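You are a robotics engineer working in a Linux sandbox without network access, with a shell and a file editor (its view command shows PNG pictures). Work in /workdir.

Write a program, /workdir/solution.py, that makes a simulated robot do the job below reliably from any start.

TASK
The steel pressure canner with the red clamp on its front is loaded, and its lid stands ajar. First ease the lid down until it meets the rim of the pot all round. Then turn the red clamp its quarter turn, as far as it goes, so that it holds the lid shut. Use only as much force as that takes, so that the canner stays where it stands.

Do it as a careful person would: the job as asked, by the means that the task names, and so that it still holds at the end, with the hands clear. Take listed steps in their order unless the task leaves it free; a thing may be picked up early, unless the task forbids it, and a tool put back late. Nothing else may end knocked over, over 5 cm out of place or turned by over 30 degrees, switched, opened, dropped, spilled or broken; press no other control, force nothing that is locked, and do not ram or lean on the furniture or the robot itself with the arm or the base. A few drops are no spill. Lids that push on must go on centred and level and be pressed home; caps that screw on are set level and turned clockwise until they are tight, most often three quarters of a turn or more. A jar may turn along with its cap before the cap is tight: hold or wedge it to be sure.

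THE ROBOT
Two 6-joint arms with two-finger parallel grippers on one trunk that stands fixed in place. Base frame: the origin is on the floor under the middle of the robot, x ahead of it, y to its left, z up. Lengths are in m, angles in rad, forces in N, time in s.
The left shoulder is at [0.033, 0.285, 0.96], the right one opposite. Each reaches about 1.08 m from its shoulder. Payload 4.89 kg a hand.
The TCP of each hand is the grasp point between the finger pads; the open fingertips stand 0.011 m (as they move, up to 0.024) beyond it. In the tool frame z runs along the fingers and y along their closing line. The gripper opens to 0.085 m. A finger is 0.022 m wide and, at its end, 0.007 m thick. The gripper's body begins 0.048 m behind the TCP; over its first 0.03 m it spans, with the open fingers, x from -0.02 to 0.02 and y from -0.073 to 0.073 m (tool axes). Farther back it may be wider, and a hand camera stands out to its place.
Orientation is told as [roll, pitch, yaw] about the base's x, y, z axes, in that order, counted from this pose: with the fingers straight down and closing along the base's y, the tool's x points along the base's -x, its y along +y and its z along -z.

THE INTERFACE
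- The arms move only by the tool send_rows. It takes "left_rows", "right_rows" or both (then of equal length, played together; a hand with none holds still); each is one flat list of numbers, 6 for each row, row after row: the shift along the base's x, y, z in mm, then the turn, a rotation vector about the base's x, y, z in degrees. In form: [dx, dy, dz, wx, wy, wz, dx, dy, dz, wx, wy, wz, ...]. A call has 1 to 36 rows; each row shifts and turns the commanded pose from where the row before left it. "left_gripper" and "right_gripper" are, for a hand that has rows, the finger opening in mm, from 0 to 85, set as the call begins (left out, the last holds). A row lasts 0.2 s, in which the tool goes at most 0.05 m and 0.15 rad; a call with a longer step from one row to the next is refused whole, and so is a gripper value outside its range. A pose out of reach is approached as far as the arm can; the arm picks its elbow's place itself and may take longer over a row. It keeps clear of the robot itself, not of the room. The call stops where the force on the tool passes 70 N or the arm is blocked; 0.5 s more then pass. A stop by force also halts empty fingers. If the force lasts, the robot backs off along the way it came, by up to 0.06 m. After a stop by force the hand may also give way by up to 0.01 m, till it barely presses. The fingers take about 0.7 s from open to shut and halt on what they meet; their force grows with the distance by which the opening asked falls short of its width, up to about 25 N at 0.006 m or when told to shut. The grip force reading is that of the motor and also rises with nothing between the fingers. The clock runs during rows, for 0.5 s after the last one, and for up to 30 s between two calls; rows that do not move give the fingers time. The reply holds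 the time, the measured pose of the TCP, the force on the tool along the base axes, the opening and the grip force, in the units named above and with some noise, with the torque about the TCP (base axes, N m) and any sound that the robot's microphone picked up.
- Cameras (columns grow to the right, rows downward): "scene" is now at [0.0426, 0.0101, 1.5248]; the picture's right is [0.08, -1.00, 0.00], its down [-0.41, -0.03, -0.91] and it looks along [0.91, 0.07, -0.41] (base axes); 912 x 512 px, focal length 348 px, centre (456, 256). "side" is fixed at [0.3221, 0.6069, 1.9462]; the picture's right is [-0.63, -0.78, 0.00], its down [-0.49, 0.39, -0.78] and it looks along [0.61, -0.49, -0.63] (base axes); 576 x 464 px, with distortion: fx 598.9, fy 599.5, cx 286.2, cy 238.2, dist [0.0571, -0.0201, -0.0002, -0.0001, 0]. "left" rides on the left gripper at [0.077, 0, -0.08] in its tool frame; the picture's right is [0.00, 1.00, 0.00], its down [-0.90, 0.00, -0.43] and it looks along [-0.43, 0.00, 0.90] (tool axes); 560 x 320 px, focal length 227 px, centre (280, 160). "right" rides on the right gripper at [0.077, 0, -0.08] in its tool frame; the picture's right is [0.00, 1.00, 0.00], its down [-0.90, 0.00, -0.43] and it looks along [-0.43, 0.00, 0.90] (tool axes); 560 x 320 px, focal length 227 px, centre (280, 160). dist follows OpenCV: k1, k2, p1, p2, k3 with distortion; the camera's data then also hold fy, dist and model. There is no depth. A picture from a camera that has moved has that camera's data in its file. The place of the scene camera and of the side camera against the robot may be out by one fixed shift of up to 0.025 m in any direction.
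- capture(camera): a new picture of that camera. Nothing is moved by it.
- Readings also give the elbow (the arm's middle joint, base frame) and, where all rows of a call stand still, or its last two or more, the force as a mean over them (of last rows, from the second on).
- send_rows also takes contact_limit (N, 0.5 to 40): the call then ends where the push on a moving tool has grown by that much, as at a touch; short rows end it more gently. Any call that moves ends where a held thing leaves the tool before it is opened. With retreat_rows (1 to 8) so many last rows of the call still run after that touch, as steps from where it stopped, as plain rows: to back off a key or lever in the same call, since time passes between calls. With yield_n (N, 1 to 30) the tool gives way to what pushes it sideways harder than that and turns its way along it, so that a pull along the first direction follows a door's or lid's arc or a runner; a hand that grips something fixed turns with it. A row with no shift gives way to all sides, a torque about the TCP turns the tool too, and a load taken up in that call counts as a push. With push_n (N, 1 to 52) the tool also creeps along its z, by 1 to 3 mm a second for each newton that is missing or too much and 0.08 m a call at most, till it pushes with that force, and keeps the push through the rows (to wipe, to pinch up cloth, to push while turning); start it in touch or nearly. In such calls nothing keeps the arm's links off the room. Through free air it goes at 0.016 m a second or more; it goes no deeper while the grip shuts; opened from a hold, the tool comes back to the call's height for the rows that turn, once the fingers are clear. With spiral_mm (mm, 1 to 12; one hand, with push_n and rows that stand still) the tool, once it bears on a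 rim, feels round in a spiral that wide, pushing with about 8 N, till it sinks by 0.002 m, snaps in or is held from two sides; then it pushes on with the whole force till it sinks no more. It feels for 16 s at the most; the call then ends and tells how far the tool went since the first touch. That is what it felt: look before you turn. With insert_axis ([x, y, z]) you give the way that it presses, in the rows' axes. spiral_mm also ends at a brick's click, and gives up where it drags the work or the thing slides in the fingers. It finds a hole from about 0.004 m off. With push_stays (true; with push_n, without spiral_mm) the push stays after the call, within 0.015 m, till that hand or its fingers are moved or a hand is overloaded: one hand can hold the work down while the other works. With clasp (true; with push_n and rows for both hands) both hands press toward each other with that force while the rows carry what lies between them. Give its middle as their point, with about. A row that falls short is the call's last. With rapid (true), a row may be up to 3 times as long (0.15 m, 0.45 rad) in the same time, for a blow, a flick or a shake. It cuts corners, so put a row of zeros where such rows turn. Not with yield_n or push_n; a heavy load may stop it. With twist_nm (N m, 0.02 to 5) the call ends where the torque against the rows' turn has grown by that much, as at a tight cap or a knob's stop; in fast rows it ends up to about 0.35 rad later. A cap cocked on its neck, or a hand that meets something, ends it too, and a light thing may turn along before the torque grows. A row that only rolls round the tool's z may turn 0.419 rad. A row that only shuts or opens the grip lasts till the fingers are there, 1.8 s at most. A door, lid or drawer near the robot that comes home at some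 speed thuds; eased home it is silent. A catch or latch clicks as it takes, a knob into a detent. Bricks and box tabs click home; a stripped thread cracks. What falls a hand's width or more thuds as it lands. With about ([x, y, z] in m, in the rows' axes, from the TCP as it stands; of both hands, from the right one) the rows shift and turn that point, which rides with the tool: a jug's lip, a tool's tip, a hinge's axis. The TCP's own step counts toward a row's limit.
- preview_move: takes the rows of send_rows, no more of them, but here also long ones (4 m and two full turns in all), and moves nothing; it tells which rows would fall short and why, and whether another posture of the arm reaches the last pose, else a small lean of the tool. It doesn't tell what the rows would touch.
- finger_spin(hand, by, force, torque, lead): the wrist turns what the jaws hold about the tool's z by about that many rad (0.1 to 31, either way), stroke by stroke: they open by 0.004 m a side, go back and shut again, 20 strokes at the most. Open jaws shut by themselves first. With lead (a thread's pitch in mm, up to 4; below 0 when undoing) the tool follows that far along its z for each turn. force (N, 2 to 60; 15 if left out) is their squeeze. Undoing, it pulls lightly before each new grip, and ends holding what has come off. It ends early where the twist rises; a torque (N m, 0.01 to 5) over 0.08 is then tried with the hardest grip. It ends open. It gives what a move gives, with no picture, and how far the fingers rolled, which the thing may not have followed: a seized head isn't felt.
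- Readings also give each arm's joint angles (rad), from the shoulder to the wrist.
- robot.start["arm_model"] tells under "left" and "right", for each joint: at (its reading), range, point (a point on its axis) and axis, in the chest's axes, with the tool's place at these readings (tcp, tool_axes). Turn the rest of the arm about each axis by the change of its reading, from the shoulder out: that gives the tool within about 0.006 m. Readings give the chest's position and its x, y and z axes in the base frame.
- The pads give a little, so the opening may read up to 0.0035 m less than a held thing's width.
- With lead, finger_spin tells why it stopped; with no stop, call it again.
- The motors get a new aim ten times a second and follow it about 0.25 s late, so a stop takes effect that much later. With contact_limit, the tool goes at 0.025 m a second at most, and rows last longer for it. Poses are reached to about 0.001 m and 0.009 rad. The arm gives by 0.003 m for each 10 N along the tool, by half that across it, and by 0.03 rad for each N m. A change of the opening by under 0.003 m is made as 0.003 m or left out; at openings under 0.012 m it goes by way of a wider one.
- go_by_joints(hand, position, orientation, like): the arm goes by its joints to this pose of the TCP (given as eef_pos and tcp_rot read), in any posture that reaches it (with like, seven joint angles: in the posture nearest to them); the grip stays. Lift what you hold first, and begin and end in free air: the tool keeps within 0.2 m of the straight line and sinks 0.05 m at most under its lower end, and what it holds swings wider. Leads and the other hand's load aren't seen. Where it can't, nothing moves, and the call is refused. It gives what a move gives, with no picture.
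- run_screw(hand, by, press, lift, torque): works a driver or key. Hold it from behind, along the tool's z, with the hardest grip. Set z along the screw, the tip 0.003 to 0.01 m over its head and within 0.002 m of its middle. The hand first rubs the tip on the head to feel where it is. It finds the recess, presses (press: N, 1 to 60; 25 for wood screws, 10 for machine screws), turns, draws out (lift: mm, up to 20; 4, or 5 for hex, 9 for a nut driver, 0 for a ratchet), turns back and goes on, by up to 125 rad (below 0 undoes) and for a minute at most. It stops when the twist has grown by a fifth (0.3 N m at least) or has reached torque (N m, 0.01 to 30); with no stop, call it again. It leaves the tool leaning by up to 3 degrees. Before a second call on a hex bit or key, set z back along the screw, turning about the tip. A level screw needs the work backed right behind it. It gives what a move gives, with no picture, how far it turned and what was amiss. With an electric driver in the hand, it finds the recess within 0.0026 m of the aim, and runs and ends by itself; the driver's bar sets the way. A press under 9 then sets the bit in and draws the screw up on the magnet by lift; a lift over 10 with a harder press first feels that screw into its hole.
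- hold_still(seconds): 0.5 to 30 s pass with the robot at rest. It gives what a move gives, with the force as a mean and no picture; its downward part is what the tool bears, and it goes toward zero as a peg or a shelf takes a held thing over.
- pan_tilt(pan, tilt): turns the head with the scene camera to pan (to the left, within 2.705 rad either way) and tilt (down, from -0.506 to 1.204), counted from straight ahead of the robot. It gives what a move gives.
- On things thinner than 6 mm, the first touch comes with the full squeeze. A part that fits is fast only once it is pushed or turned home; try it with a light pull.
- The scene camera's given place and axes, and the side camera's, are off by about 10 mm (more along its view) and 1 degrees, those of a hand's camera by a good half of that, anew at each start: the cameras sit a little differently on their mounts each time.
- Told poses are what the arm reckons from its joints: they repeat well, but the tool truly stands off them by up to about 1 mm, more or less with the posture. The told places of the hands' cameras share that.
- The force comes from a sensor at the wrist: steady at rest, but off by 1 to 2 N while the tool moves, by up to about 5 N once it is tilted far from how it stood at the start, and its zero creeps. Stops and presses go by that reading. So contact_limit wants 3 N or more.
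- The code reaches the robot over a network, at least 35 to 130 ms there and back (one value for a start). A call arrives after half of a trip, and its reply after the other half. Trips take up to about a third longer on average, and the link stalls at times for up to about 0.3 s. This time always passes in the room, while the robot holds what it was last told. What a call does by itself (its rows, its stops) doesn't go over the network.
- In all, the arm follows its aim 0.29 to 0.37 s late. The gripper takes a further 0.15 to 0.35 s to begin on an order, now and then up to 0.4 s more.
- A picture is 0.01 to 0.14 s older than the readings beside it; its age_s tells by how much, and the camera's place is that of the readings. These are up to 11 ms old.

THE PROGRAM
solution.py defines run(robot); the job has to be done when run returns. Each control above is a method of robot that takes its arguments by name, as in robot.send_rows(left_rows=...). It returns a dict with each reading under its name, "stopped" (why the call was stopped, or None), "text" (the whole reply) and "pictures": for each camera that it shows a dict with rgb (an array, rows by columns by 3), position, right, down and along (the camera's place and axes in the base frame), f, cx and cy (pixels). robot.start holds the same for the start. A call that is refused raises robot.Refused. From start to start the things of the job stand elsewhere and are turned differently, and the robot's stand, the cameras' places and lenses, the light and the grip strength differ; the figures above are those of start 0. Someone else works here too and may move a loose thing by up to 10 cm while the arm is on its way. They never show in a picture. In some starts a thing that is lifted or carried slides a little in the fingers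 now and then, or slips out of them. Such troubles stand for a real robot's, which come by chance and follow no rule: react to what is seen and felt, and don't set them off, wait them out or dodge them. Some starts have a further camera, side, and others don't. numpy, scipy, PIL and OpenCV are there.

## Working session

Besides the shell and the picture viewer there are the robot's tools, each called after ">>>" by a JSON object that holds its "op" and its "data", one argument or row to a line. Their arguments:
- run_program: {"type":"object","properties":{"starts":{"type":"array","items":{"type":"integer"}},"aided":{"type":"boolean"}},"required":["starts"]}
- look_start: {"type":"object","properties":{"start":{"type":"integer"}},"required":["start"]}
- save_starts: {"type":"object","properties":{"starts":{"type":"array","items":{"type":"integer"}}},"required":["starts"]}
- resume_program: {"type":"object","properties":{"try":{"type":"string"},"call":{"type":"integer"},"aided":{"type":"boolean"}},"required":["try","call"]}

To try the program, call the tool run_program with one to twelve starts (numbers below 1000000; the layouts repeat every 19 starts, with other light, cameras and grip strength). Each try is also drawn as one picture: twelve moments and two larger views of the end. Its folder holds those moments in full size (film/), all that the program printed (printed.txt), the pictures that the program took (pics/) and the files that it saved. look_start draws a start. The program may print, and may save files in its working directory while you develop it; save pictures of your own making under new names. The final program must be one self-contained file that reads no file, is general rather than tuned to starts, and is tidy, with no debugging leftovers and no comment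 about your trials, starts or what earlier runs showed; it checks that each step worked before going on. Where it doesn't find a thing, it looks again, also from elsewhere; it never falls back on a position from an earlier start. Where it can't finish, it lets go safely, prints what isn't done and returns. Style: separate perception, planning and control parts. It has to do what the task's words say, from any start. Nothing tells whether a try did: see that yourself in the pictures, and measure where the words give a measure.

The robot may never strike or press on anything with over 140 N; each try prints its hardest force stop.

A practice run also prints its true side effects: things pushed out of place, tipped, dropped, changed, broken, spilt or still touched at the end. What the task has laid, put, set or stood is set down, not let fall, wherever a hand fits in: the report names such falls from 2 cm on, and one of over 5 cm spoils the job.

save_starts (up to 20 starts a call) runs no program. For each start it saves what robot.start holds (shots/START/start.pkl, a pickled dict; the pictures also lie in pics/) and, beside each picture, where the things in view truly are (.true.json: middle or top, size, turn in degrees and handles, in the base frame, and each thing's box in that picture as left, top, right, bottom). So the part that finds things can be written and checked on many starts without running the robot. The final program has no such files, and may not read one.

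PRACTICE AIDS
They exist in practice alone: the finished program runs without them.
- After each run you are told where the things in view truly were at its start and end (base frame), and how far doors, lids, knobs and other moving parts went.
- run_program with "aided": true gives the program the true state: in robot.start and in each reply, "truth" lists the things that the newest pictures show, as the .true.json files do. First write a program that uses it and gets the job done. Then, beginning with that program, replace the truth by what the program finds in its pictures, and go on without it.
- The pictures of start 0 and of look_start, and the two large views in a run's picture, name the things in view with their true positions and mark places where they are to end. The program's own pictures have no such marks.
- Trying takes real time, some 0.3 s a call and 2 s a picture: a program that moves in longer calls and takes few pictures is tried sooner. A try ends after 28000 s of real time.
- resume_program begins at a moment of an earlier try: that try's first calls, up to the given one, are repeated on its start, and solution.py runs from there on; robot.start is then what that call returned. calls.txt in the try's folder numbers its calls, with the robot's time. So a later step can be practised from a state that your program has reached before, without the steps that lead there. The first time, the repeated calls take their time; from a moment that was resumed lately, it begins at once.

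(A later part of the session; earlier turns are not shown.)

>>> {"op": "run_program", "data": {
  "starts": [38,39,21,22,57,58,123,4567,760,761,9001,31415]
}}

```text
start 38: the program ran to its end; ended at 215 s after 74 calls; force stops 0; side effects: none; picture: runs/010_start38/film.png
truly, at the start (base frame, m): pressure canner lid middle [1.009, 0.183, 1.266], turned to 33.1 degrees (shut 0.0, open 100.0); canner lid clamp middle [0.851, 0.15, 1.145], turned to 90.0 degrees (shut 0.0, open 90.0); pressure canner middle [0.988, 0.182, 1.053], turned -88.0 degrees; morels jar middle [0.71, -0.3, 0.971], turned -90.0 degrees; apple chips jar middle [0.71, -0.19, 0.971], turned -90.0 degrees; stand mixer dial middle [0.849, -0.5, 1.179], turned to 0.0 degrees (shut 0.0, open 180.0); jar vacuum sealer seal button middle [0.86, -0.205, 0.958], slid to -0.0 (shut 0.0, open 0.002)
truly, at the end (base frame, m): pressure canner lid middle [0.99, 0.182, 1.188], turned to -0.0 degrees (shut 0.0, open 100.0); canner lid clamp middle [0.85, 0.176, 1.171], turned to -0.0 degrees (shut 0.0, open 90.0); pressure canner middle [0.987, 0.182, 1.053], turned -88.0 degrees; morels jar middle [0.71, -0.3, 0.971], turned -90.0 degrees; apple chips jar middle [0.71, -0.19, 0.971], turned -90.0 degrees; pressure canner can button middle [0.844, 0.126, 0.962], slid to -0.0 (shut 0.0, open 0.002); canner steam valve middle [1.023, 0.133, 1.224], turned to 0.0 degrees (shut 0.0, open 90.0); stand mixer dial middle [0.849, -0.5, 1.179], turned to 0.0 degrees (shut 0.0, open 180.0); apple ring middle [0.71, 0.33, 0.918], turned 180.0 degrees; wax beans jar middle [0.989, 0.224, 1.062], turned -178.0 degrees; salsa jar middle [0.993, 0.14, 1.062], turned -178.0 degrees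; apple ring middle [0.71, 0.405, 0.918], turned 180.0 degrees; jar vacuum sealer seal button middle [0.86, -0.205, 0.958], slid to -0.0 (shut 0.0, open 0.002)
truly, parts that move: pressure canner lid turns from 0 (shut) to 100 (open) degrees: 33.1 at the start, -0 to 33.1 on the way, -0 at the end; canner lid clamp turns from 0 (shut) to 90 (open) degrees: 90 at the start, -0 to 90 on the way, -0 at the end; stand mixer dial turns from 0 (shut) to 180 (open) degrees: 0 at the start, 0 to 0 on the way, 0 at the end; jar vacuum sealer seal button slides from 0 (shut) to 2 (open) mm: -0 at the start, -0 to -0 on the way, -0 at the end; pressure canner can button slides from 0 (shut) to 2 (open) mm: -0 at the start, -0 to -0 on the way, -0 at the end; canner steam valve turns from 0 (shut) to 90 (open) degrees: 0 at the start, 0 to 0 on the way, 0 at the end; jar vacuum sealer lid turns from 0 (shut) to 100 (open) degrees: -0 at the start, -0 to -0 on the way, -0 at the end; canning tool top drawer slides from 0 (shut) to 404 (open) mm: 0 at the start, 0 to 0 on the way, 0 at the end
Done: the lid is seen at -0.6 and the clamp at -0.2 degrees.

start 39: the program ran to its end; ended at 207 s after 71 calls; force stops 0; side effects: none; picture: runs/010_start39/film.png
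truly, at the start (base frame, m): pressure canner lid middle [0.994, 0.202, 1.266], turned to 33.1 degrees (shut 0.0, open 100.0); canner lid clamp middle [0.833, 0.191, 1.145], turned to 90.0 degrees (shut 0.0, open 90.0); pressure canner middle [0.973, 0.204, 1.053], turned -95.0 degrees; morels jar middle [0.71, -0.3, 0.971], turned -90.0 degrees; apple chips jar middle [0.71, -0.19, 0.971], turned -90.0 degrees; stand mixer dial middle [0.849, -0.5, 1.179], turned to 0.0 degrees (shut 0.0, open 180.0); jar vacuum sealer seal button middle [0.86, -0.205, 0.958], slid to -0.0 (shut 0.0, open 0.002)
truly, at the end (base frame, m): pressure canner lid middle [0.975, 0.204, 1.188], turned to -0.0 degrees (shut 0.0, open 100.0); canner lid clamp middle [0.836, 0.217, 1.171], turned to -0.0 degrees (shut 0.0, open 90.0); pressure canner middle [0.973, 0.204, 1.053], turned -95.0 degrees; morels jar middle [0.71, -0.3, 0.971], turned -90.0 degrees; apple chips jar middle [0.71, -0.19, 0.971], turned -90.0 degrees; pressure canner can button middle [0.822, 0.168, 0.962], slid to -0.0 (shut 0.0, open 0.002); apple ring middle [0.71, 0.33, 0.918], turned 180.0 degrees; canner steam valve middle [1.001, 0.151, 1.224], turned to 0.0 degrees (shut 0.0, open 90.0); apple ring middle [0.71, 0.405, 0.918], turned 180.0 degrees; wax beans jar middle [0.98, 0.246, 1.062], turned 175.0 degrees; salsa jar middle [0.972, 0.162, 1.062], turned 175.0 degrees; dehydrator dial middle [0.789, 0.64, 1.21], turned to 0.0 degrees (shut 0.0, open 180.0); jar vacuum sealer seal button middle [0.86, -0.205, 0.958], slid to -0.0 (shut 0.0, open 0.002); apple ring middle [0.71, 0.48, 0.918], turned 180.0 degrees
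truly, parts that move: pressure canner lid turns from 0 (shut) to 100 (open) degrees: 33.1 at the start, -0 to 33.1 on the way, -0 at the end; canner lid clamp turns from 0 (shut) to 90 (open) degrees: 90 at the start, -0 to 90 on the way, -0 at the end; stand mixer dial turns from 0 (shut) to 180 (open) degrees: 0 at the start, 0 to 0 on the way, 0 at the end; jar vacuum sealer seal button slides from 0 (shut) to 2 (open) mm: -0 at the start, -0 to -0 on the way, -0 at the end; pressure canner can button slides from 0 (shut) to 2 (open) mm: -0 at the start, -0 to -0 on the way, -0 at the end; dehydrator dial turns from 0 (shut) to 180 (open) degrees: 0 at the start, 0 to 0 on the way, 0 at the end; canner steam valve turns from 0 (shut) to 90 (open) degrees: 0 at the start, 0 to 0 on the way, 0 at the end; jar vacuum sealer lid turns from 0 (shut) to 100 (open) degrees: -0 at the start, -0 to -0 on the way, -0 at the end
Done: the lid is seen at 0.2 and the clamp at 0.4 degrees.

start 21: the program ran to its end; ended at 212 s after 74 calls; force stops 0; side effects: none; picture: runs/010_start21/film.png
truly, at the start (base frame, m): pressure canner lid middle [1.001, 0.14, 1.27], turned to 35.0 degrees (shut 0.0, open 100.0); canner lid clamp middle [0.839, 0.114, 1.145], turned to 90.0 degrees (shut 0.0, open 90.0); pressure canner middle [0.976, 0.14, 1.053], turned -90.0 degrees; apple chips jar middle [0.71, -0.24, 0.971], turned -90.0 degrees; morels jar middle [0.71, -0.35, 0.971], turned -90.0 degrees; stand mixer dial middle [0.849, -0.55, 1.179], turned to 0.0 degrees (shut 0.0, open 180.0); jar vacuum sealer seal button middle [0.86, -0.255, 0.958], slid to -0.0 (shut 0.0, open 0.002)
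truly, at the end (base frame, m): pressure canner lid middle [0.979, 0.14, 1.188], turned to -0.0 degrees (shut 0.0, open 100.0); canner lid clamp middle [0.839, 0.14, 1.171], turned to -0.0 degrees (shut 0.0, open 90.0); pressure canner middle [0.976, 0.14, 1.053], turned -90.0 degrees; apple chips jar middle [0.71, -0.24, 0.971], turned -90.0 degrees; morels jar middle [0.71, -0.35, 0.971], turned -90.0 degrees; pressure canner can button middle [0.83, 0.09, 0.962], slid to -0.0 (shut 0.0, open 0.002); canner steam valve middle [1.01, 0.09, 1.224], turned to 0.0 degrees (shut 0.0, open 90.0); apple ring middle [0.71, 0.28, 0.918], turned 180.0 degrees; salsa jar middle [0.98, 0.098, 1.062], turned 180.0 degrees; wax beans jar middle [0.98, 0.182, 1.062], turned 180.0 degrees; stand mixer dial middle [0.849, -0.55, 1.179], turned to 0.0 degrees (shut 0.0, open 180.0); apple ring middle [0.71, 0.355, 0.918], turned 180.0 degrees; jar vacuum sealer seal button middle [0.86, -0.255, 0.958], slid to -0.0 (shut 0.0, open 0.002)
truly, parts that move: pressure canner lid turns from 0 (shut) to 100 (open) degrees: 35 at the start, -0 to 35 on the way, -0 at the end; canner lid clamp turns from 0 (shut) to 90 (open) degrees: 90 at the start, -0 to 90 on the way, -0 at the end; stand mixer dial turns from 0 (shut) to 180 (open) degrees: 0 at the start, 0 to 0 on the way, 0 at the end; jar vacuum sealer seal button slides from 0 (shut) to 2 (open) mm: -0 at the start, -0 to -0 on the way, -0 at the end; pressure canner can button slides from 0 (shut) to 2 (open) mm: -0 at the start, -0 to -0 on the way, -0 at the end; canner steam valve turns from 0 (shut) to 90 (open) degrees: 0 at the start, 0 to 0 on the way, 0 at the end; dehydrator dial turns from 0 (shut) to 180 (open) degrees: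 0 at the start, 0 to 0 on the way, 0 at the end; jar vacuum sealer lid turns from 0 (shut) to 100 (open) degrees: -0 at the start, -0 to -0 on the way, -0 at the end
Done: the lid is seen at 0.0 and the clamp at -0.1 degrees.

start 22: the program ran to its end; ended at 211 s after 71 calls; force stops 0; side effects: none; picture: runs/010_start22/film.png
truly, at the start (base frame, m): pressure canner lid middle [1.001, 0.14, 1.27], turned to 35.0 degrees (shut 0.0, open 100.0); canner lid clamp middle [0.839, 0.114, 1.145], turned to 90.0 degrees (shut 0.0, open 90.0); pressure canner middle [0.976, 0.14, 1.053], turned -90.0 degrees; apple chips jar middle [0.71, -0.24, 0.971], turned -90.0 degrees; morels jar middle [0.71, -0.35, 0.971], turned -90.0 degrees; jar vacuum sealer seal button middle [0.86, -0.255, 0.958], slid to -0.0 (shut 0.0, open 0.002)
truly, at the end (base frame, m): pressure canner lid middle [0.979, 0.14, 1.188], turned to -0.0 degrees (shut 0.0, open 100.0); canner lid clamp middle [0.839, 0.14, 1.171], turned to -0.0 degrees (shut 0.0, open 90.0); pressure canner middle [0.976, 0.14, 1.053], turned -90.0 degrees; apple chips jar middle [0.71, -0.24, 0.971], turned -90.0 degrees; morels jar middle [0.71, -0.35, 0.971], turned -90.0 degrees; pressure canner can button middle [0.83, 0.09, 0.962], slid to -0.0 (shut 0.0, open 0.002); canner steam valve middle [1.01, 0.09, 1.224], turned to 0.0 degrees (shut 0.0, open 90.0); apple ring middle [0.71, 0.28, 0.918], turned 180.0 degrees; salsa jar middle [0.98, 0.098, 1.062], turned 180.0 degrees; wax beans jar middle [0.98, 0.182, 1.062], turned 180.0 degrees; apple ring middle [0.71, 0.355, 0.918], turned 180.0 degrees; jar vacuum sealer seal button middle [0.86, -0.255, 0.958], slid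 to -0.0 (shut 0.0, open 0.002)
truly, parts that move: pressure canner lid turns from 0 (shut) to 100 (open) degrees: 35 at the start, -0 to 35 on the way, -0 at the end; canner lid clamp turns from 0 (shut) to 90 (open) degrees: 90 at the start, -0 to 90 on the way, -0 at the end; jar vacuum sealer seal button slides from 0 (shut) to 2 (open) mm: -0 at the start, -0 to -0 on the way, -0 at the end; pressure canner can button slides from 0 (shut) to 2 (open) mm: -0 at the start, -0 to -0 on the way, -0 at the end; canner steam valve turns from 0 (shut) to 90 (open) degrees: 0 at the start, 0 to 0 on the way, 0 at the end; jar vacuum sealer lid turns from 0 (shut) to 100 (open) degrees: -0 at the start, -0 to -0 on the way, -0 at the end; canning tool top drawer slides from 0 (shut) to 404 (open) mm: 0 at the start, 0 to 0 on the way, 0 at the end; dehydrator dial turns from 0 (shut) to 180 (open) degrees: 0 at the start, 0 to 0 on the way, 0 at the end
Done: the lid is seen at -0.2 and the clamp at -0.0 degrees.

start 57: the program ran to its end; ended at 216 s after 76 calls; force stops 0; side effects: none; picture: runs/010_start57/film.png
truly, at the start (base frame, m): pressure canner lid middle [1.009, 0.183, 1.266], turned to 33.1 degrees (shut 0.0, open 100.0); canner lid clamp middle [0.851, 0.15, 1.145], turned to 90.0 degrees (shut 0.0, open 90.0); pressure canner middle [0.988, 0.182, 1.053], turned -88.0 degrees; morels jar middle [0.71, -0.3, 0.971], turned -90.0 degrees; apple chips jar middle [0.71, -0.19, 0.971], turned -90.0 degrees; apple ring middle [0.71, 0.33, 0.918], turned 180.0 degrees; apple ring middle [0.71, 0.405, 0.918], turned 180.0 degrees; stand mixer dial middle [0.849, -0.5, 1.179], turned to 0.0 degrees (shut 0.0, open 180.0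); apple ring middle [0.71, 0.48, 0.918], turned 180.0 degrees; jar vacuum sealer seal button middle [0.86, -0.205, 0.958], slid to -0.0 (shut 0.0, open 0.002)
truly, at the end (base frame, m): pressure canner lid middle [0.99, 0.182, 1.188], turned to -0.0 degrees (shut 0.0, open 100.0); canner lid clamp middle [0.85, 0.176, 1.171], turned to -0.0 degrees (shut 0.0, open 90.0); pressure canner middle [0.987, 0.182, 1.053], turned -88.0 degrees; morels jar middle [0.71, -0.3, 0.971], turned -90.0 degrees; apple chips jar middle [0.71, -0.19, 0.971], turned -90.0 degrees; pressure canner can button middle [0.844, 0.126, 0.962], slid to -0.0 (shut 0.0, open 0.002); canner steam valve middle [1.023, 0.133, 1.224], turned to 0.0 degrees (shut 0.0, open 90.0); stand mixer dial middle [0.849, -0.5, 1.179], turned to 0.0 degrees (shut 0.0, open 180.0); apple ring middle [0.71, 0.33, 0.918], turned 180.0 degrees; salsa jar middle [0.993, 0.14, 1.062], turned -178.0 degrees; wax beans jar middle [0.989, 0.224, 1.062], turned -178.0 degrees; apple ring middle [0.71, 0.405, 0.918], turned 180.0 degrees; jar vacuum sealer seal button middle [0.86, -0.205, 0.958], slid to -0.0 (shut 0.0, open 0.002)
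truly, parts that move: pressure canner lid turns from 0 (shut) to 100 (open) degrees: 33.1 at the start, -0 to 33.1 on the way, -0 at the end; canner lid clamp turns from 0 (shut) to 90 (open) degrees: 90 at the start, -0 to 90 on the way, -0 at the end; stand mixer dial turns from 0 (shut) to 180 (open) degrees: 0 at the start, 0 to 0 on the way, 0 at the end; jar vacuum sealer seal button slides from 0 (shut) to 2 (open) mm: -0 at the start, -0 to -0 on the way, -0 at the end; pressure canner can button slides from 0 (shut) to 2 (open) mm: -0 at the start, -0 to -0 on the way, -0 at the end; canner steam valve turns from 0 (shut) to 90 (open) degrees: 0 at the start, 0 to 0 on the way, 0 at the end; jar vacuum sealer lid turns from 0 (shut) to 100 (open) degrees: -0 at the start, -0 to -0 on the way, -0 at the end; canning tool top drawer slides from 0 (shut) to 404 (open) mm: 0 at the start, 0 to 0 on the way, 0 at the end
Done: the lid is seen at -0.4 and the clamp at -0.1 degrees.

start 58: the program ran to its end; ended at 209 s after 72 calls; force stops 0; side effects: none; picture: runs/010_start58/film.png
truly, at the start (base frame, m): pressure canner lid middle [0.994, 0.202, 1.266], turned to 33.1 degrees (shut 0.0, open 100.0); canner lid clamp middle [0.833, 0.191, 1.145], turned to 90.0 degrees (shut 0.0, open 90.0); pressure canner middle [0.973, 0.204, 1.053], turned -95.0 degrees; morels jar middle [0.71, -0.3, 0.971], turned -90.0 degrees; apple chips jar middle [0.71, -0.19, 0.971], turned -90.0 degrees; stand mixer dial middle [0.849, -0.5, 1.179], turned to 0.0 degrees (shut 0.0, open 180.0); jar vacuum sealer seal button middle [0.86, -0.205, 0.958], slid to -0.0 (shut 0.0, open 0.002)
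truly, at the end (base frame, m): pressure canner lid middle [0.975, 0.204, 1.188], turned to -0.0 degrees (shut 0.0, open 100.0); canner lid clamp middle [0.836, 0.217, 1.171], turned to -0.0 degrees (shut 0.0, open 90.0); pressure canner middle [0.973, 0.204, 1.053], turned -95.0 degrees; morels jar middle [0.71, -0.3, 0.971], turned -90.0 degrees; apple chips jar middle [0.71, -0.19, 0.971], turned -90.0 degrees; pressure canner can button middle [0.822, 0.168, 0.962], slid to -0.0 (shut 0.0, open 0.002); apple ring middle [0.71, 0.33, 0.918], turned 180.0 degrees; canner steam valve middle [1.001, 0.151, 1.224], turned to 0.0 degrees (shut 0.0, open 90.0); stand mixer dial middle [0.849, -0.5, 1.179], turned to 0.0 degrees (shut 0.0, open 180.0); apple ring middle [0.71, 0.405, 0.918], turned 180.0 degrees; wax beans jar middle [0.98, 0.246, 1.062], turned 175.0 degrees; salsa jar middle [0.972, 0.162, 1.062], turned 175.0 degrees; dehydrator dial middle [0.789, 0.64, 1.21], turned to 0.0 degrees (shut 0.0, open 180.0); jar vacuum sealer seal button middle [0.86, -0.205, 0.958], slid to -0.0 (shut 0.0, open 0.002); apple ring middle [0.71, 0.48, 0.918], turned 180.0 degrees
truly, parts that move: pressure canner lid turns from 0 (shut) to 100 (open) degrees: 33.1 at the start, -0 to 33.1 on the way, -0 at the end; canner lid clamp turns from 0 (shut) to 90 (open) degrees: 90 at the start, -0 to 90 on the way, -0 at the end; stand mixer dial turns from 0 (shut) to 180 (open) degrees: 0 at the start, 0 to 0 on the way, 0 at the end; jar vacuum sealer seal button slides from 0 (shut) to 2 (open) mm: -0 at the start, -0 to -0 on the way, -0 at the end; pressure canner can button slides from 0 (shut) to 2 (open) mm: -0 at the start, -0 to -0 on the way, -0 at the end; canner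 steam valve turns from 0 (shut) to 90 (open) degrees: 0 at the start, 0 to 0 on the way, 0 at the end; dehydrator dial turns from 0 (shut) to 180 (open) degrees: 0 at the start, 0 to 0 on the way, 0 at the end; jar vacuum sealer lid turns from 0 (shut) to 100 (open) degrees: -0 at the start, -0 to -0 on the way, -0 at the end
Done: the lid is seen at -0.5 and the clamp at 0.4 degrees.

start 123: the program ran to its end; ended at 215 s after 74 calls; force stops 0; side effects: none; picture: runs/010_start123/film.png
truly, at the start (base frame, m): pressure canner lid middle [1.001, 0.14, 1.27], turned to 35.0 degrees (shut 0.0, open 100.0); canner lid clamp middle [0.839, 0.114, 1.145], turned to 90.0 degrees (shut 0.0, open 90.0); pressure canner middle [0.976, 0.14, 1.053], turned -90.0 degrees; apple chips jar middle [0.71, -0.24, 0.971], turned -90.0 degrees; morels jar middle [0.71, -0.35, 0.971], turned -90.0 degrees; stand mixer dial middle [0.849, -0.55, 1.179], turned to 0.0 degrees (shut 0.0, open 180.0); jar vacuum sealer seal button middle [0.86, -0.255, 0.958], slid to -0.0 (shut 0.0, open 0.002)
truly, at the end (base frame, m): pressure canner lid middle [0.979, 0.14, 1.188], turned to -0.0 degrees (shut 0.0, open 100.0); canner lid clamp middle [0.839, 0.14, 1.171], turned to -0.0 degrees (shut 0.0, open 90.0); pressure canner middle [0.976, 0.14, 1.053], turned -90.0 degrees; apple chips jar middle [0.71, -0.24, 0.971], turned -90.0 degrees; morels jar middle [0.71, -0.35, 0.971], turned -90.0 degrees; pressure canner can button middle [0.83, 0.09, 0.962], slid to -0.0 (shut 0.0, open 0.002); canner steam valve middle [1.01, 0.09, 1.224], turned to 0.0 degrees (shut 0.0, open 90.0); apple ring middle [0.71, 0.28, 0.918], turned 180.0 degrees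; salsa jar middle [0.98, 0.098, 1.062], turned 180.0 degrees; wax beans jar middle [0.98, 0.182, 1.062], turned 180.0 degrees; stand mixer dial middle [0.849, -0.55, 1.179], turned to 0.0 degrees (shut 0.0, open 180.0); apple ring middle [0.71, 0.355, 0.918], turned 180.0 degrees; jar vacuum sealer seal button middle [0.86, -0.255, 0.958], slid to -0.0 (shut 0.0, open 0.002)
truly, parts that move: pressure canner lid turns from 0 (shut) to 100 (open) degrees: 35 at the start, -0 to 35 on the way, -0 at the end; canner lid clamp turns from 0 (shut) to 90 (open) degrees: 90 at the start, -0 to 90 on the way, -0 at the end; stand mixer dial turns from 0 (shut) to 180 (open) degrees: 0 at the start, 0 to 0 on the way, 0 at the end; jar vacuum sealer seal button slides from 0 (shut) to 2 (open) mm: -0 at the start, -0 to -0 on the way, -0 at the end; pressure canner can button slides from 0 (shut) to 2 (open) mm: -0 at the start, -0 to -0 on the way, -0 at the end; canner steam valve turns from 0 (shut) to 90 (open) degrees: 0 at the start, 0 to 0 on the way, 0 at the end; jar vacuum sealer lid turns from 0 (shut) to 100 (open) degrees: -0 at the start, -0 to -0 on the way, -0 at the end; canning tool top drawer slides from 0 (shut) to 404 (open) mm: 0 at the start, 0 to 0 on the way, 0 at the end
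Done: the lid is seen at 0.2 and the clamp at 0.1 degrees.

start 4567: the program ran to its end; ended at 207 s after 68 calls; force stops 0; side effects: none; picture: runs/010_start4567/film.png
truly, at the start (base frame, m): pressure canner lid middle [1.001, 0.14, 1.27], turned to 35.0 degrees (shut 0.0, open 100.0); canner lid clamp middle [0.839, 0.114, 1.145], turned to 90.0 degrees (shut 0.0, open 90.0); pressure canner middle [0.976, 0.14, 1.053], turned -90.0 degrees; apple chips jar middle [0.71, -0.24, 0.971], turned -90.0 degrees; morels jar middle [0.71, -0.35, 0.971], turned -90.0 degrees; stand mixer dial middle [0.849, -0.55, 1.179], turned to 0.0 degrees (shut 0.0, open 180.0); jar vacuum sealer seal button middle [0.86, -0.255, 0.958], slid to -0.0 (shut 0.0, open 0.002)
truly, at the end (base frame, m): pressure canner lid middle [0.979, 0.14, 1.188], turned to -0.0 degrees (shut 0.0, open 100.0); canner lid clamp middle [0.839, 0.14, 1.171], turned to -0.0 degrees (shut 0.0, open 90.0); pressure canner middle [0.977, 0.14, 1.053], turned -90.0 degrees; apple chips jar middle [0.71, -0.24, 0.971], turned -90.0 degrees; morels jar middle [0.71, -0.35, 0.971], turned -90.0 degrees; pressure canner can button middle [0.83, 0.09, 0.962], slid to -0.0 (shut 0.0, open 0.002); canner steam valve middle [1.01, 0.09, 1.224], turned to 0.0 degrees (shut 0.0, open 90.0); apple ring middle [0.71, 0.28, 0.918], turned 180.0 degrees; salsa jar middle [0.98, 0.098, 1.062], turned 180.0 degrees; wax beans jar middle [0.98, 0.182, 1.062], turned 180.0 degrees; stand mixer dial middle [0.849, -0.55, 1.179], turned to 0.0 degrees (shut 0.0, open 180.0); apple ring middle [0.71, 0.355, 0.918], turned 180.0 degrees; jar vacuum sealer seal button middle [0.86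, -0.255, 0.958], slid to -0.0 (shut 0.0, open 0.002)
truly, parts that move: pressure canner lid turns from 0 (shut) to 100 (open) degrees: 35 at the start, -0 to 35 on the way, -0 at the end; canner lid clamp turns from 0 (shut) to 90 (open) degrees: 90 at the start, -0 to 90 on the way, -0 at the end; stand mixer dial turns from 0 (shut) to 180 (open) degrees: 0 at the start, 0 to 0 on the way, 0 at the end; jar vacuum sealer seal button slides from 0 (shut) to 2 (open) mm: -0 at the start, -0 to -0 on the way, -0 at the end; pressure canner can button slides from 0 (shut) to 2 (open) mm: -0 at the start, -0 to -0 on the way, -0 at the end; canner steam valve turns from 0 (shut) to 90 (open) degrees: 0 at the start, 0 to 0 on the way, 0 at the end; jar vacuum sealer lid turns from 0 (shut) to 100 (open) degrees: -0 at the start, -0 to -0 on the way, -0 at the end; canning tool top drawer slides from 0 (shut) to 404 (open) mm: 0 at the start, 0 to 0 on the way, 0 at the end
Done: the lid is seen at -0.1 and the clamp at 0.1 degrees.

start 760: the program ran to its end; ended at 206 s after 71 calls; force stops 0; side effects: none; picture: runs/010_start760/film.png
truly, at the start (base frame, m): pressure canner lid middle [1.009, 0.183, 1.266], turned to 33.1 degrees (shut 0.0, open 100.0); canner lid clamp middle [0.851, 0.15, 1.145], turned to 90.0 degrees (shut 0.0, open 90.0); pressure canner middle [0.988, 0.182, 1.053], turned -88.0 degrees; morels jar middle [0.71, -0.3, 0.971], turned -90.0 degrees; apple chips jar middle [0.71, -0.19, 0.971], turned -90.0 degrees; stand mixer dial middle [0.849, -0.5, 1.179], turned to 0.0 degrees (shut 0.0, open 180.0); jar vacuum sealer seal button middle [0.86, -0.205, 0.958], slid to -0.0 (shut 0.0, open 0.002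)
truly, at the end (base frame, m): pressure canner lid middle [0.99, 0.182, 1.188], turned to -0.0 degrees (shut 0.0, open 100.0); canner lid clamp middle [0.85, 0.176, 1.171], turned to -0.0 degrees (shut 0.0, open 90.0); pressure canner middle [0.987, 0.182, 1.053], turned -88.0 degrees; morels jar middle [0.71, -0.3, 0.971], turned -90.0 degrees; apple chips jar middle [0.71, -0.19, 0.971], turned -90.0 degrees; pressure canner can button middle [0.844, 0.126, 0.962], slid to -0.0 (shut 0.0, open 0.002); canner steam valve middle [1.023, 0.133, 1.224], turned to 0.0 degrees (shut 0.0, open 90.0); stand mixer dial middle [0.849, -0.5, 1.179], turned to 0.0 degrees (shut 0.0, open 180.0); apple ring middle [0.71, 0.33, 0.918], turned 180.0 degrees; salsa jar middle [0.993, 0.14, 1.062], turned -178.0 degrees; wax beans jar middle [0.989, 0.224, 1.062], turned -178.0 degrees; apple ring middle [0.71, 0.405, 0.918], turned 180.0 degrees; jar vacuum sealer seal button middle [0.86, -0.205, 0.958], slid to -0.0 (shut 0.0, open 0.002)
truly, parts that move: pressure canner lid turns from 0 (shut) to 100 (open) degrees: 33.1 at the start, -0 to 33.1 on the way, -0 at the end; canner lid clamp turns from 0 (shut) to 90 (open) degrees: 90 at the start, -0 to 90 on the way, -0 at the end; stand mixer dial turns from 0 (shut) to 180 (open) degrees: 0 at the start, 0 to 0 on the way, 0 at the end; jar vacuum sealer seal button slides from 0 (shut) to 2 (open) mm: -0 at the start, -0 to -0 on the way, -0 at the end; pressure canner can button slides from 0 (shut) to 2 (open) mm: -0 at the start, -0 to -0 on the way, -0 at the end; canner steam valve turns from 0 (shut) to 90 (open) degrees: 0 at the start, 0 to 0 on the way, 0 at the end; jar vacuum sealer lid turns from 0 (shut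) to 100 (open) degrees: -0 at the start, -0 to -0 on the way, -0 at the end; canning tool top drawer slides from 0 (shut) to 404 (open) mm: 0 at the start, 0 to 0 on the way, 0 at the end
Done: the lid is seen at 0.0 and the clamp at 0.2 degrees.

start 761: the program ran to its end; ended at 205 s after 71 calls; force stops 0; side effects: none; picture: runs/010_start761/film.png
truly, at the start (base frame, m): pressure canner lid middle [0.994, 0.202, 1.266], turned to 33.1 degrees (shut 0.0, open 100.0); canner lid clamp middle [0.833, 0.191, 1.145], turned to 90.0 degrees (shut 0.0, open 90.0); pressure canner middle [0.973, 0.204, 1.053], turned -95.0 degrees; morels jar middle [0.71, -0.3, 0.971], turned -90.0 degrees; apple chips jar middle [0.71, -0.19, 0.971], turned -90.0 degrees; stand mixer dial middle [0.849, -0.5, 1.179], turned to 0.0 degrees (shut 0.0, open 180.0); jar vacuum sealer seal button middle [0.86, -0.205, 0.958], slid to -0.0 (shut 0.0, open 0.002)
truly, at the end (base frame, m): pressure canner lid middle [0.975, 0.204, 1.188], turned to -0.0 degrees (shut 0.0, open 100.0); canner lid clamp middle [0.836, 0.217, 1.171], turned to -0.0 degrees (shut 0.0, open 90.0); pressure canner middle [0.973, 0.204, 1.053], turned -95.0 degrees; morels jar middle [0.71, -0.3, 0.971], turned -90.0 degrees; apple chips jar middle [0.71, -0.19, 0.971], turned -90.0 degrees; pressure canner can button middle [0.822, 0.168, 0.962], slid to -0.0 (shut 0.0, open 0.002); apple ring middle [0.71, 0.33, 0.918], turned 180.0 degrees; canner steam valve middle [1.001, 0.151, 1.224], turned to 0.0 degrees (shut 0.0, open 90.0); stand mixer dial middle [0.849, -0.5, 1.179], turned to 0.0 degrees (shut 0.0, open 180.0); apple ring middle [0.71, 0.405, 0.918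], turned 180.0 degrees; wax beans jar middle [0.98, 0.246, 1.062], turned 175.0 degrees; salsa jar middle [0.972, 0.162, 1.062], turned 175.0 degrees; dehydrator dial middle [0.789, 0.64, 1.21], turned to 0.0 degrees (shut 0.0, open 180.0); jar vacuum sealer seal button middle [0.86, -0.205, 0.958], slid to -0.0 (shut 0.0, open 0.002); apple ring middle [0.71, 0.48, 0.918], turned 180.0 degrees
truly, parts that move: pressure canner lid turns from 0 (shut) to 100 (open) degrees: 33.1 at the start, -0 to 33.1 on the way, -0 at the end; canner lid clamp turns from 0 (shut) to 90 (open) degrees: 90 at the start, -0 to 90 on the way, -0 at the end; stand mixer dial turns from 0 (shut) to 180 (open) degrees: 0 at the start, 0 to 0 on the way, 0 at the end; jar vacuum sealer seal button slides from 0 (shut) to 2 (open) mm: -0 at the start, -0 to -0 on the way, -0 at the end; pressure canner can button slides from 0 (shut) to 2 (open) mm: -0 at the start, -0 to -0 on the way, -0 at the end; canner steam valve turns from 0 (shut) to 90 (open) degrees: 0 at the start, 0 to 0 on the way, 0 at the end; dehydrator dial turns from 0 (shut) to 180 (open) degrees: 0 at the start, 0 to 0 on the way, 0 at the end; jar vacuum sealer lid turns from 0 (shut) to 100 (open) degrees: -0 at the start, -0 to -0 on the way, -0 at the end
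Done: the lid is seen at -0.2 and the clamp at 0.6 degrees.

start 9001: the program ran to its end; ended at 209 s after 72 calls; force stops 0; side effects: none; picture: runs/010_start9001/film.png
truly, at the start (base frame, m): pressure canner lid middle [1.001, 0.14, 1.27], turned to 35.0 degrees (shut 0.0, open 100.0); canner lid clamp middle [0.839, 0.114, 1.145], turned to 90.0 degrees (shut 0.0, open 90.0); pressure canner middle [0.976, 0.14, 1.053], turned -90.0 degrees; apple chips jar middle [0.71, -0.24, 0.971], turned -90.0 degrees; morels jar middle [0.71, -0.35, 0.971], turned -90.0 degrees; stand mixer dial middle [0.849, -0.55, 1.179], turned to 0.0 degrees (shut 0.0, open 180.0); jar vacuum sealer seal button middle [0.86, -0.255, 0.958], slid to -0.0 (shut 0.0, open 0.002)
truly, at the end (base frame, m): pressure canner lid middle [0.979, 0.14, 1.188], turned to -0.0 degrees (shut 0.0, open 100.0); canner lid clamp middle [0.839, 0.14, 1.171], turned to -0.0 degrees (shut 0.0, open 90.0); pressure canner middle [0.976, 0.14, 1.053], turned -90.0 degrees; apple chips jar middle [0.71, -0.24, 0.971], turned -90.0 degrees; morels jar middle [0.71, -0.35, 0.971], turned -90.0 degrees; pressure canner can button middle [0.83, 0.09, 0.962], slid to -0.0 (shut 0.0, open 0.002); canner steam valve middle [1.01, 0.09, 1.224], turned to 0.0 degrees (shut 0.0, open 90.0); apple ring middle [0.71, 0.28, 0.918], turned 180.0 degrees; salsa jar middle [0.98, 0.098, 1.062], turned 180.0 degrees; wax beans jar middle [0.98, 0.182, 1.062], turned 180.0 degrees; stand mixer dial middle [0.849, -0.55, 1.179], turned to 0.0 degrees (shut 0.0, open 180.0); apple ring middle [0.71, 0.355, 0.918], turned 180.0 degrees; jar vacuum sealer seal button middle [0.86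, -0.255, 0.958], slid to -0.0 (shut 0.0, open 0.002)
truly, parts that move: pressure canner lid turns from 0 (shut) to 100 (open) degrees: 35 at the start, -0 to 35 on the way, -0 at the end; canner lid clamp turns from 0 (shut) to 90 (open) degrees: 90 at the start, -0 to 90 on the way, -0 at the end; stand mixer dial turns from 0 (shut) to 180 (open) degrees: 0 at the start, 0 to 0 on the way, 0 at the end; jar vacuum sealer seal button slides from 0 (shut) to 2 (open) mm: -0 at the start, -0 to -0 on the way, -0 at the end; pressure canner can button slides from 0 (shut) to 2 (open) mm: -0 at the start, -0 to -0 on the way, -0 at the end; canner steam valve turns from 0 (shut) to 90 (open) degrees: 0 at the start, 0 to 0 on the way, 0 at the end; jar vacuum sealer lid turns from 0 (shut) to 100 (open) degrees: -0 at the start, -0 to -0 on the way, -0 at the end; canning tool top drawer slides from 0 (shut) to 404 (open) mm: 0 at the start, 0 to 0 on the way, 0 at the end
Done: the lid is seen at -0.5 and the clamp at 0.2 degrees.

start 31415: the program ran to its end; ended at 210 s after 71 calls; force stops 0; side effects: none; picture: runs/010_start31415/film.png
truly, at the start (base frame, m): pressure canner lid middle [1.001, 0.14, 1.27], turned to 35.0 degrees (shut 0.0, open 100.0); canner lid clamp middle [0.839, 0.114, 1.145], turned to 90.0 degrees (shut 0.0, open 90.0); pressure canner middle [0.976, 0.14, 1.053], turned -90.0 degrees; apple chips jar middle [0.71, -0.24, 0.971], turned -90.0 degrees; morels jar middle [0.71, -0.35, 0.971], turned -90.0 degrees; apple ring middle [0.71, 0.28, 0.918], turned 180.0 degrees; apple ring middle [0.71, 0.355, 0.918], turned 180.0 degrees; apple ring middle [0.71, 0.43, 0.918], turned 180.0 degrees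; dehydrator dial middle [0.789, 0.59, 1.21], turned to 0.0 degrees (shut 0.0, open 180.0); stand mixer dial middle [0.849, -0.55, 1.179], turned to 0.0 degrees (shut 0.0, open 180.0); jar vacuum sealer seal button middle [0.86, -0.255, 0.958], slid to -0.0 (shut 0.0, open 0.002)
truly, at the end (base frame, m): pressure canner lid middle [0.979, 0.14, 1.188], turned to -0.0 degrees (shut 0.0, open 100.0); canner lid clamp middle [0.839, 0.14, 1.171], turned to -0.0 degrees (shut 0.0, open 90.0); pressure canner middle [0.976, 0.14, 1.053], turned -90.0 degrees; apple chips jar middle [0.71, -0.24, 0.971], turned -90.0 degrees; morels jar middle [0.71, -0.35, 0.971], turned -90.0 degrees; pressure canner can button middle [0.83, 0.09, 0.962], slid to -0.0 (shut 0.0, open 0.002); canner steam valve middle [1.01, 0.09, 1.224], turned to 0.0 degrees (shut 0.0, open 90.0); apple ring middle [0.71, 0.28, 0.918], turned 180.0 degrees; wax beans jar middle [0.98, 0.182, 1.062], turned 180.0 degrees; salsa jar middle [0.98, 0.098, 1.062], turned 180.0 degrees; stand mixer dial middle [0.849, -0.55, 1.179], turned to 0.0 degrees (shut 0.0, open 180.0); apple ring middle [0.71, 0.355, 0.918], turned 180.0 degrees; jar vacuum sealer seal button middle [0.86, -0.255, 0.958], slid to -0.0 (shut 0.0, open 0.002)
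truly, parts that move: pressure canner lid turns from 0 (shut) to 100 (open) degrees: 35 at the start, -0 to 35 on the way, -0 at the end; canner lid clamp turns from 0 (shut) to 90 (open) degrees: 90 at the start, -0 to 90 on the way, -0 at the end; dehydrator dial turns from 0 (shut) to 180 (open) degrees: 0 at the start, 0 to 0 on the way, 0 at the end; stand mixer dial turns from 0 (shut) to 180 (open) degrees: 0 at the start, 0 to 0 on the way, 0 at the end; jar vacuum sealer seal button slides from 0 (shut) to 2 (open) mm: -0 at the start, -0 to -0 on the way, -0 at the end; pressure canner can button slides from 0 (shut) to 2 (open) mm: -0 at the start, -0 to -0 on the way, -0 at the end; canner steam valve turns from 0 (shut) to 90 (open) degrees: 0 at the start, 0 to 0 on the way, 0 at the end; jar vacuum sealer lid turns from 0 (shut) to 100 (open) degrees: -0 at the start, -0 to -0 on the way, -0 at the end
Done: the lid is seen at 0.1 and the clamp at 0.2 degrees.
```

```bash
cd /workdir && cmp master.py solution.py && echo same && ls runs/ | tail -20 && ls runs/010_start38 && grep -il thud runs/010_*/*.txt; grep -n -i -E "start ?[0-9]|trial|debug|earlier run|open\(|pickle|truth" solution.py; wc -l solution.py
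```

```text
same
007_start3
008_start4
008_start5
008_start6
008_start7
008_start8
009_start7
009_start8
010_start123
010_start21
010_start22
010_start31415
010_start38
010_start39
010_start4567
010_start57
010_start58
010_start760
010_start761
010_start9001
calls.txt
film
film.png
pics
printed.txt
solution.py
690 solution.py
```

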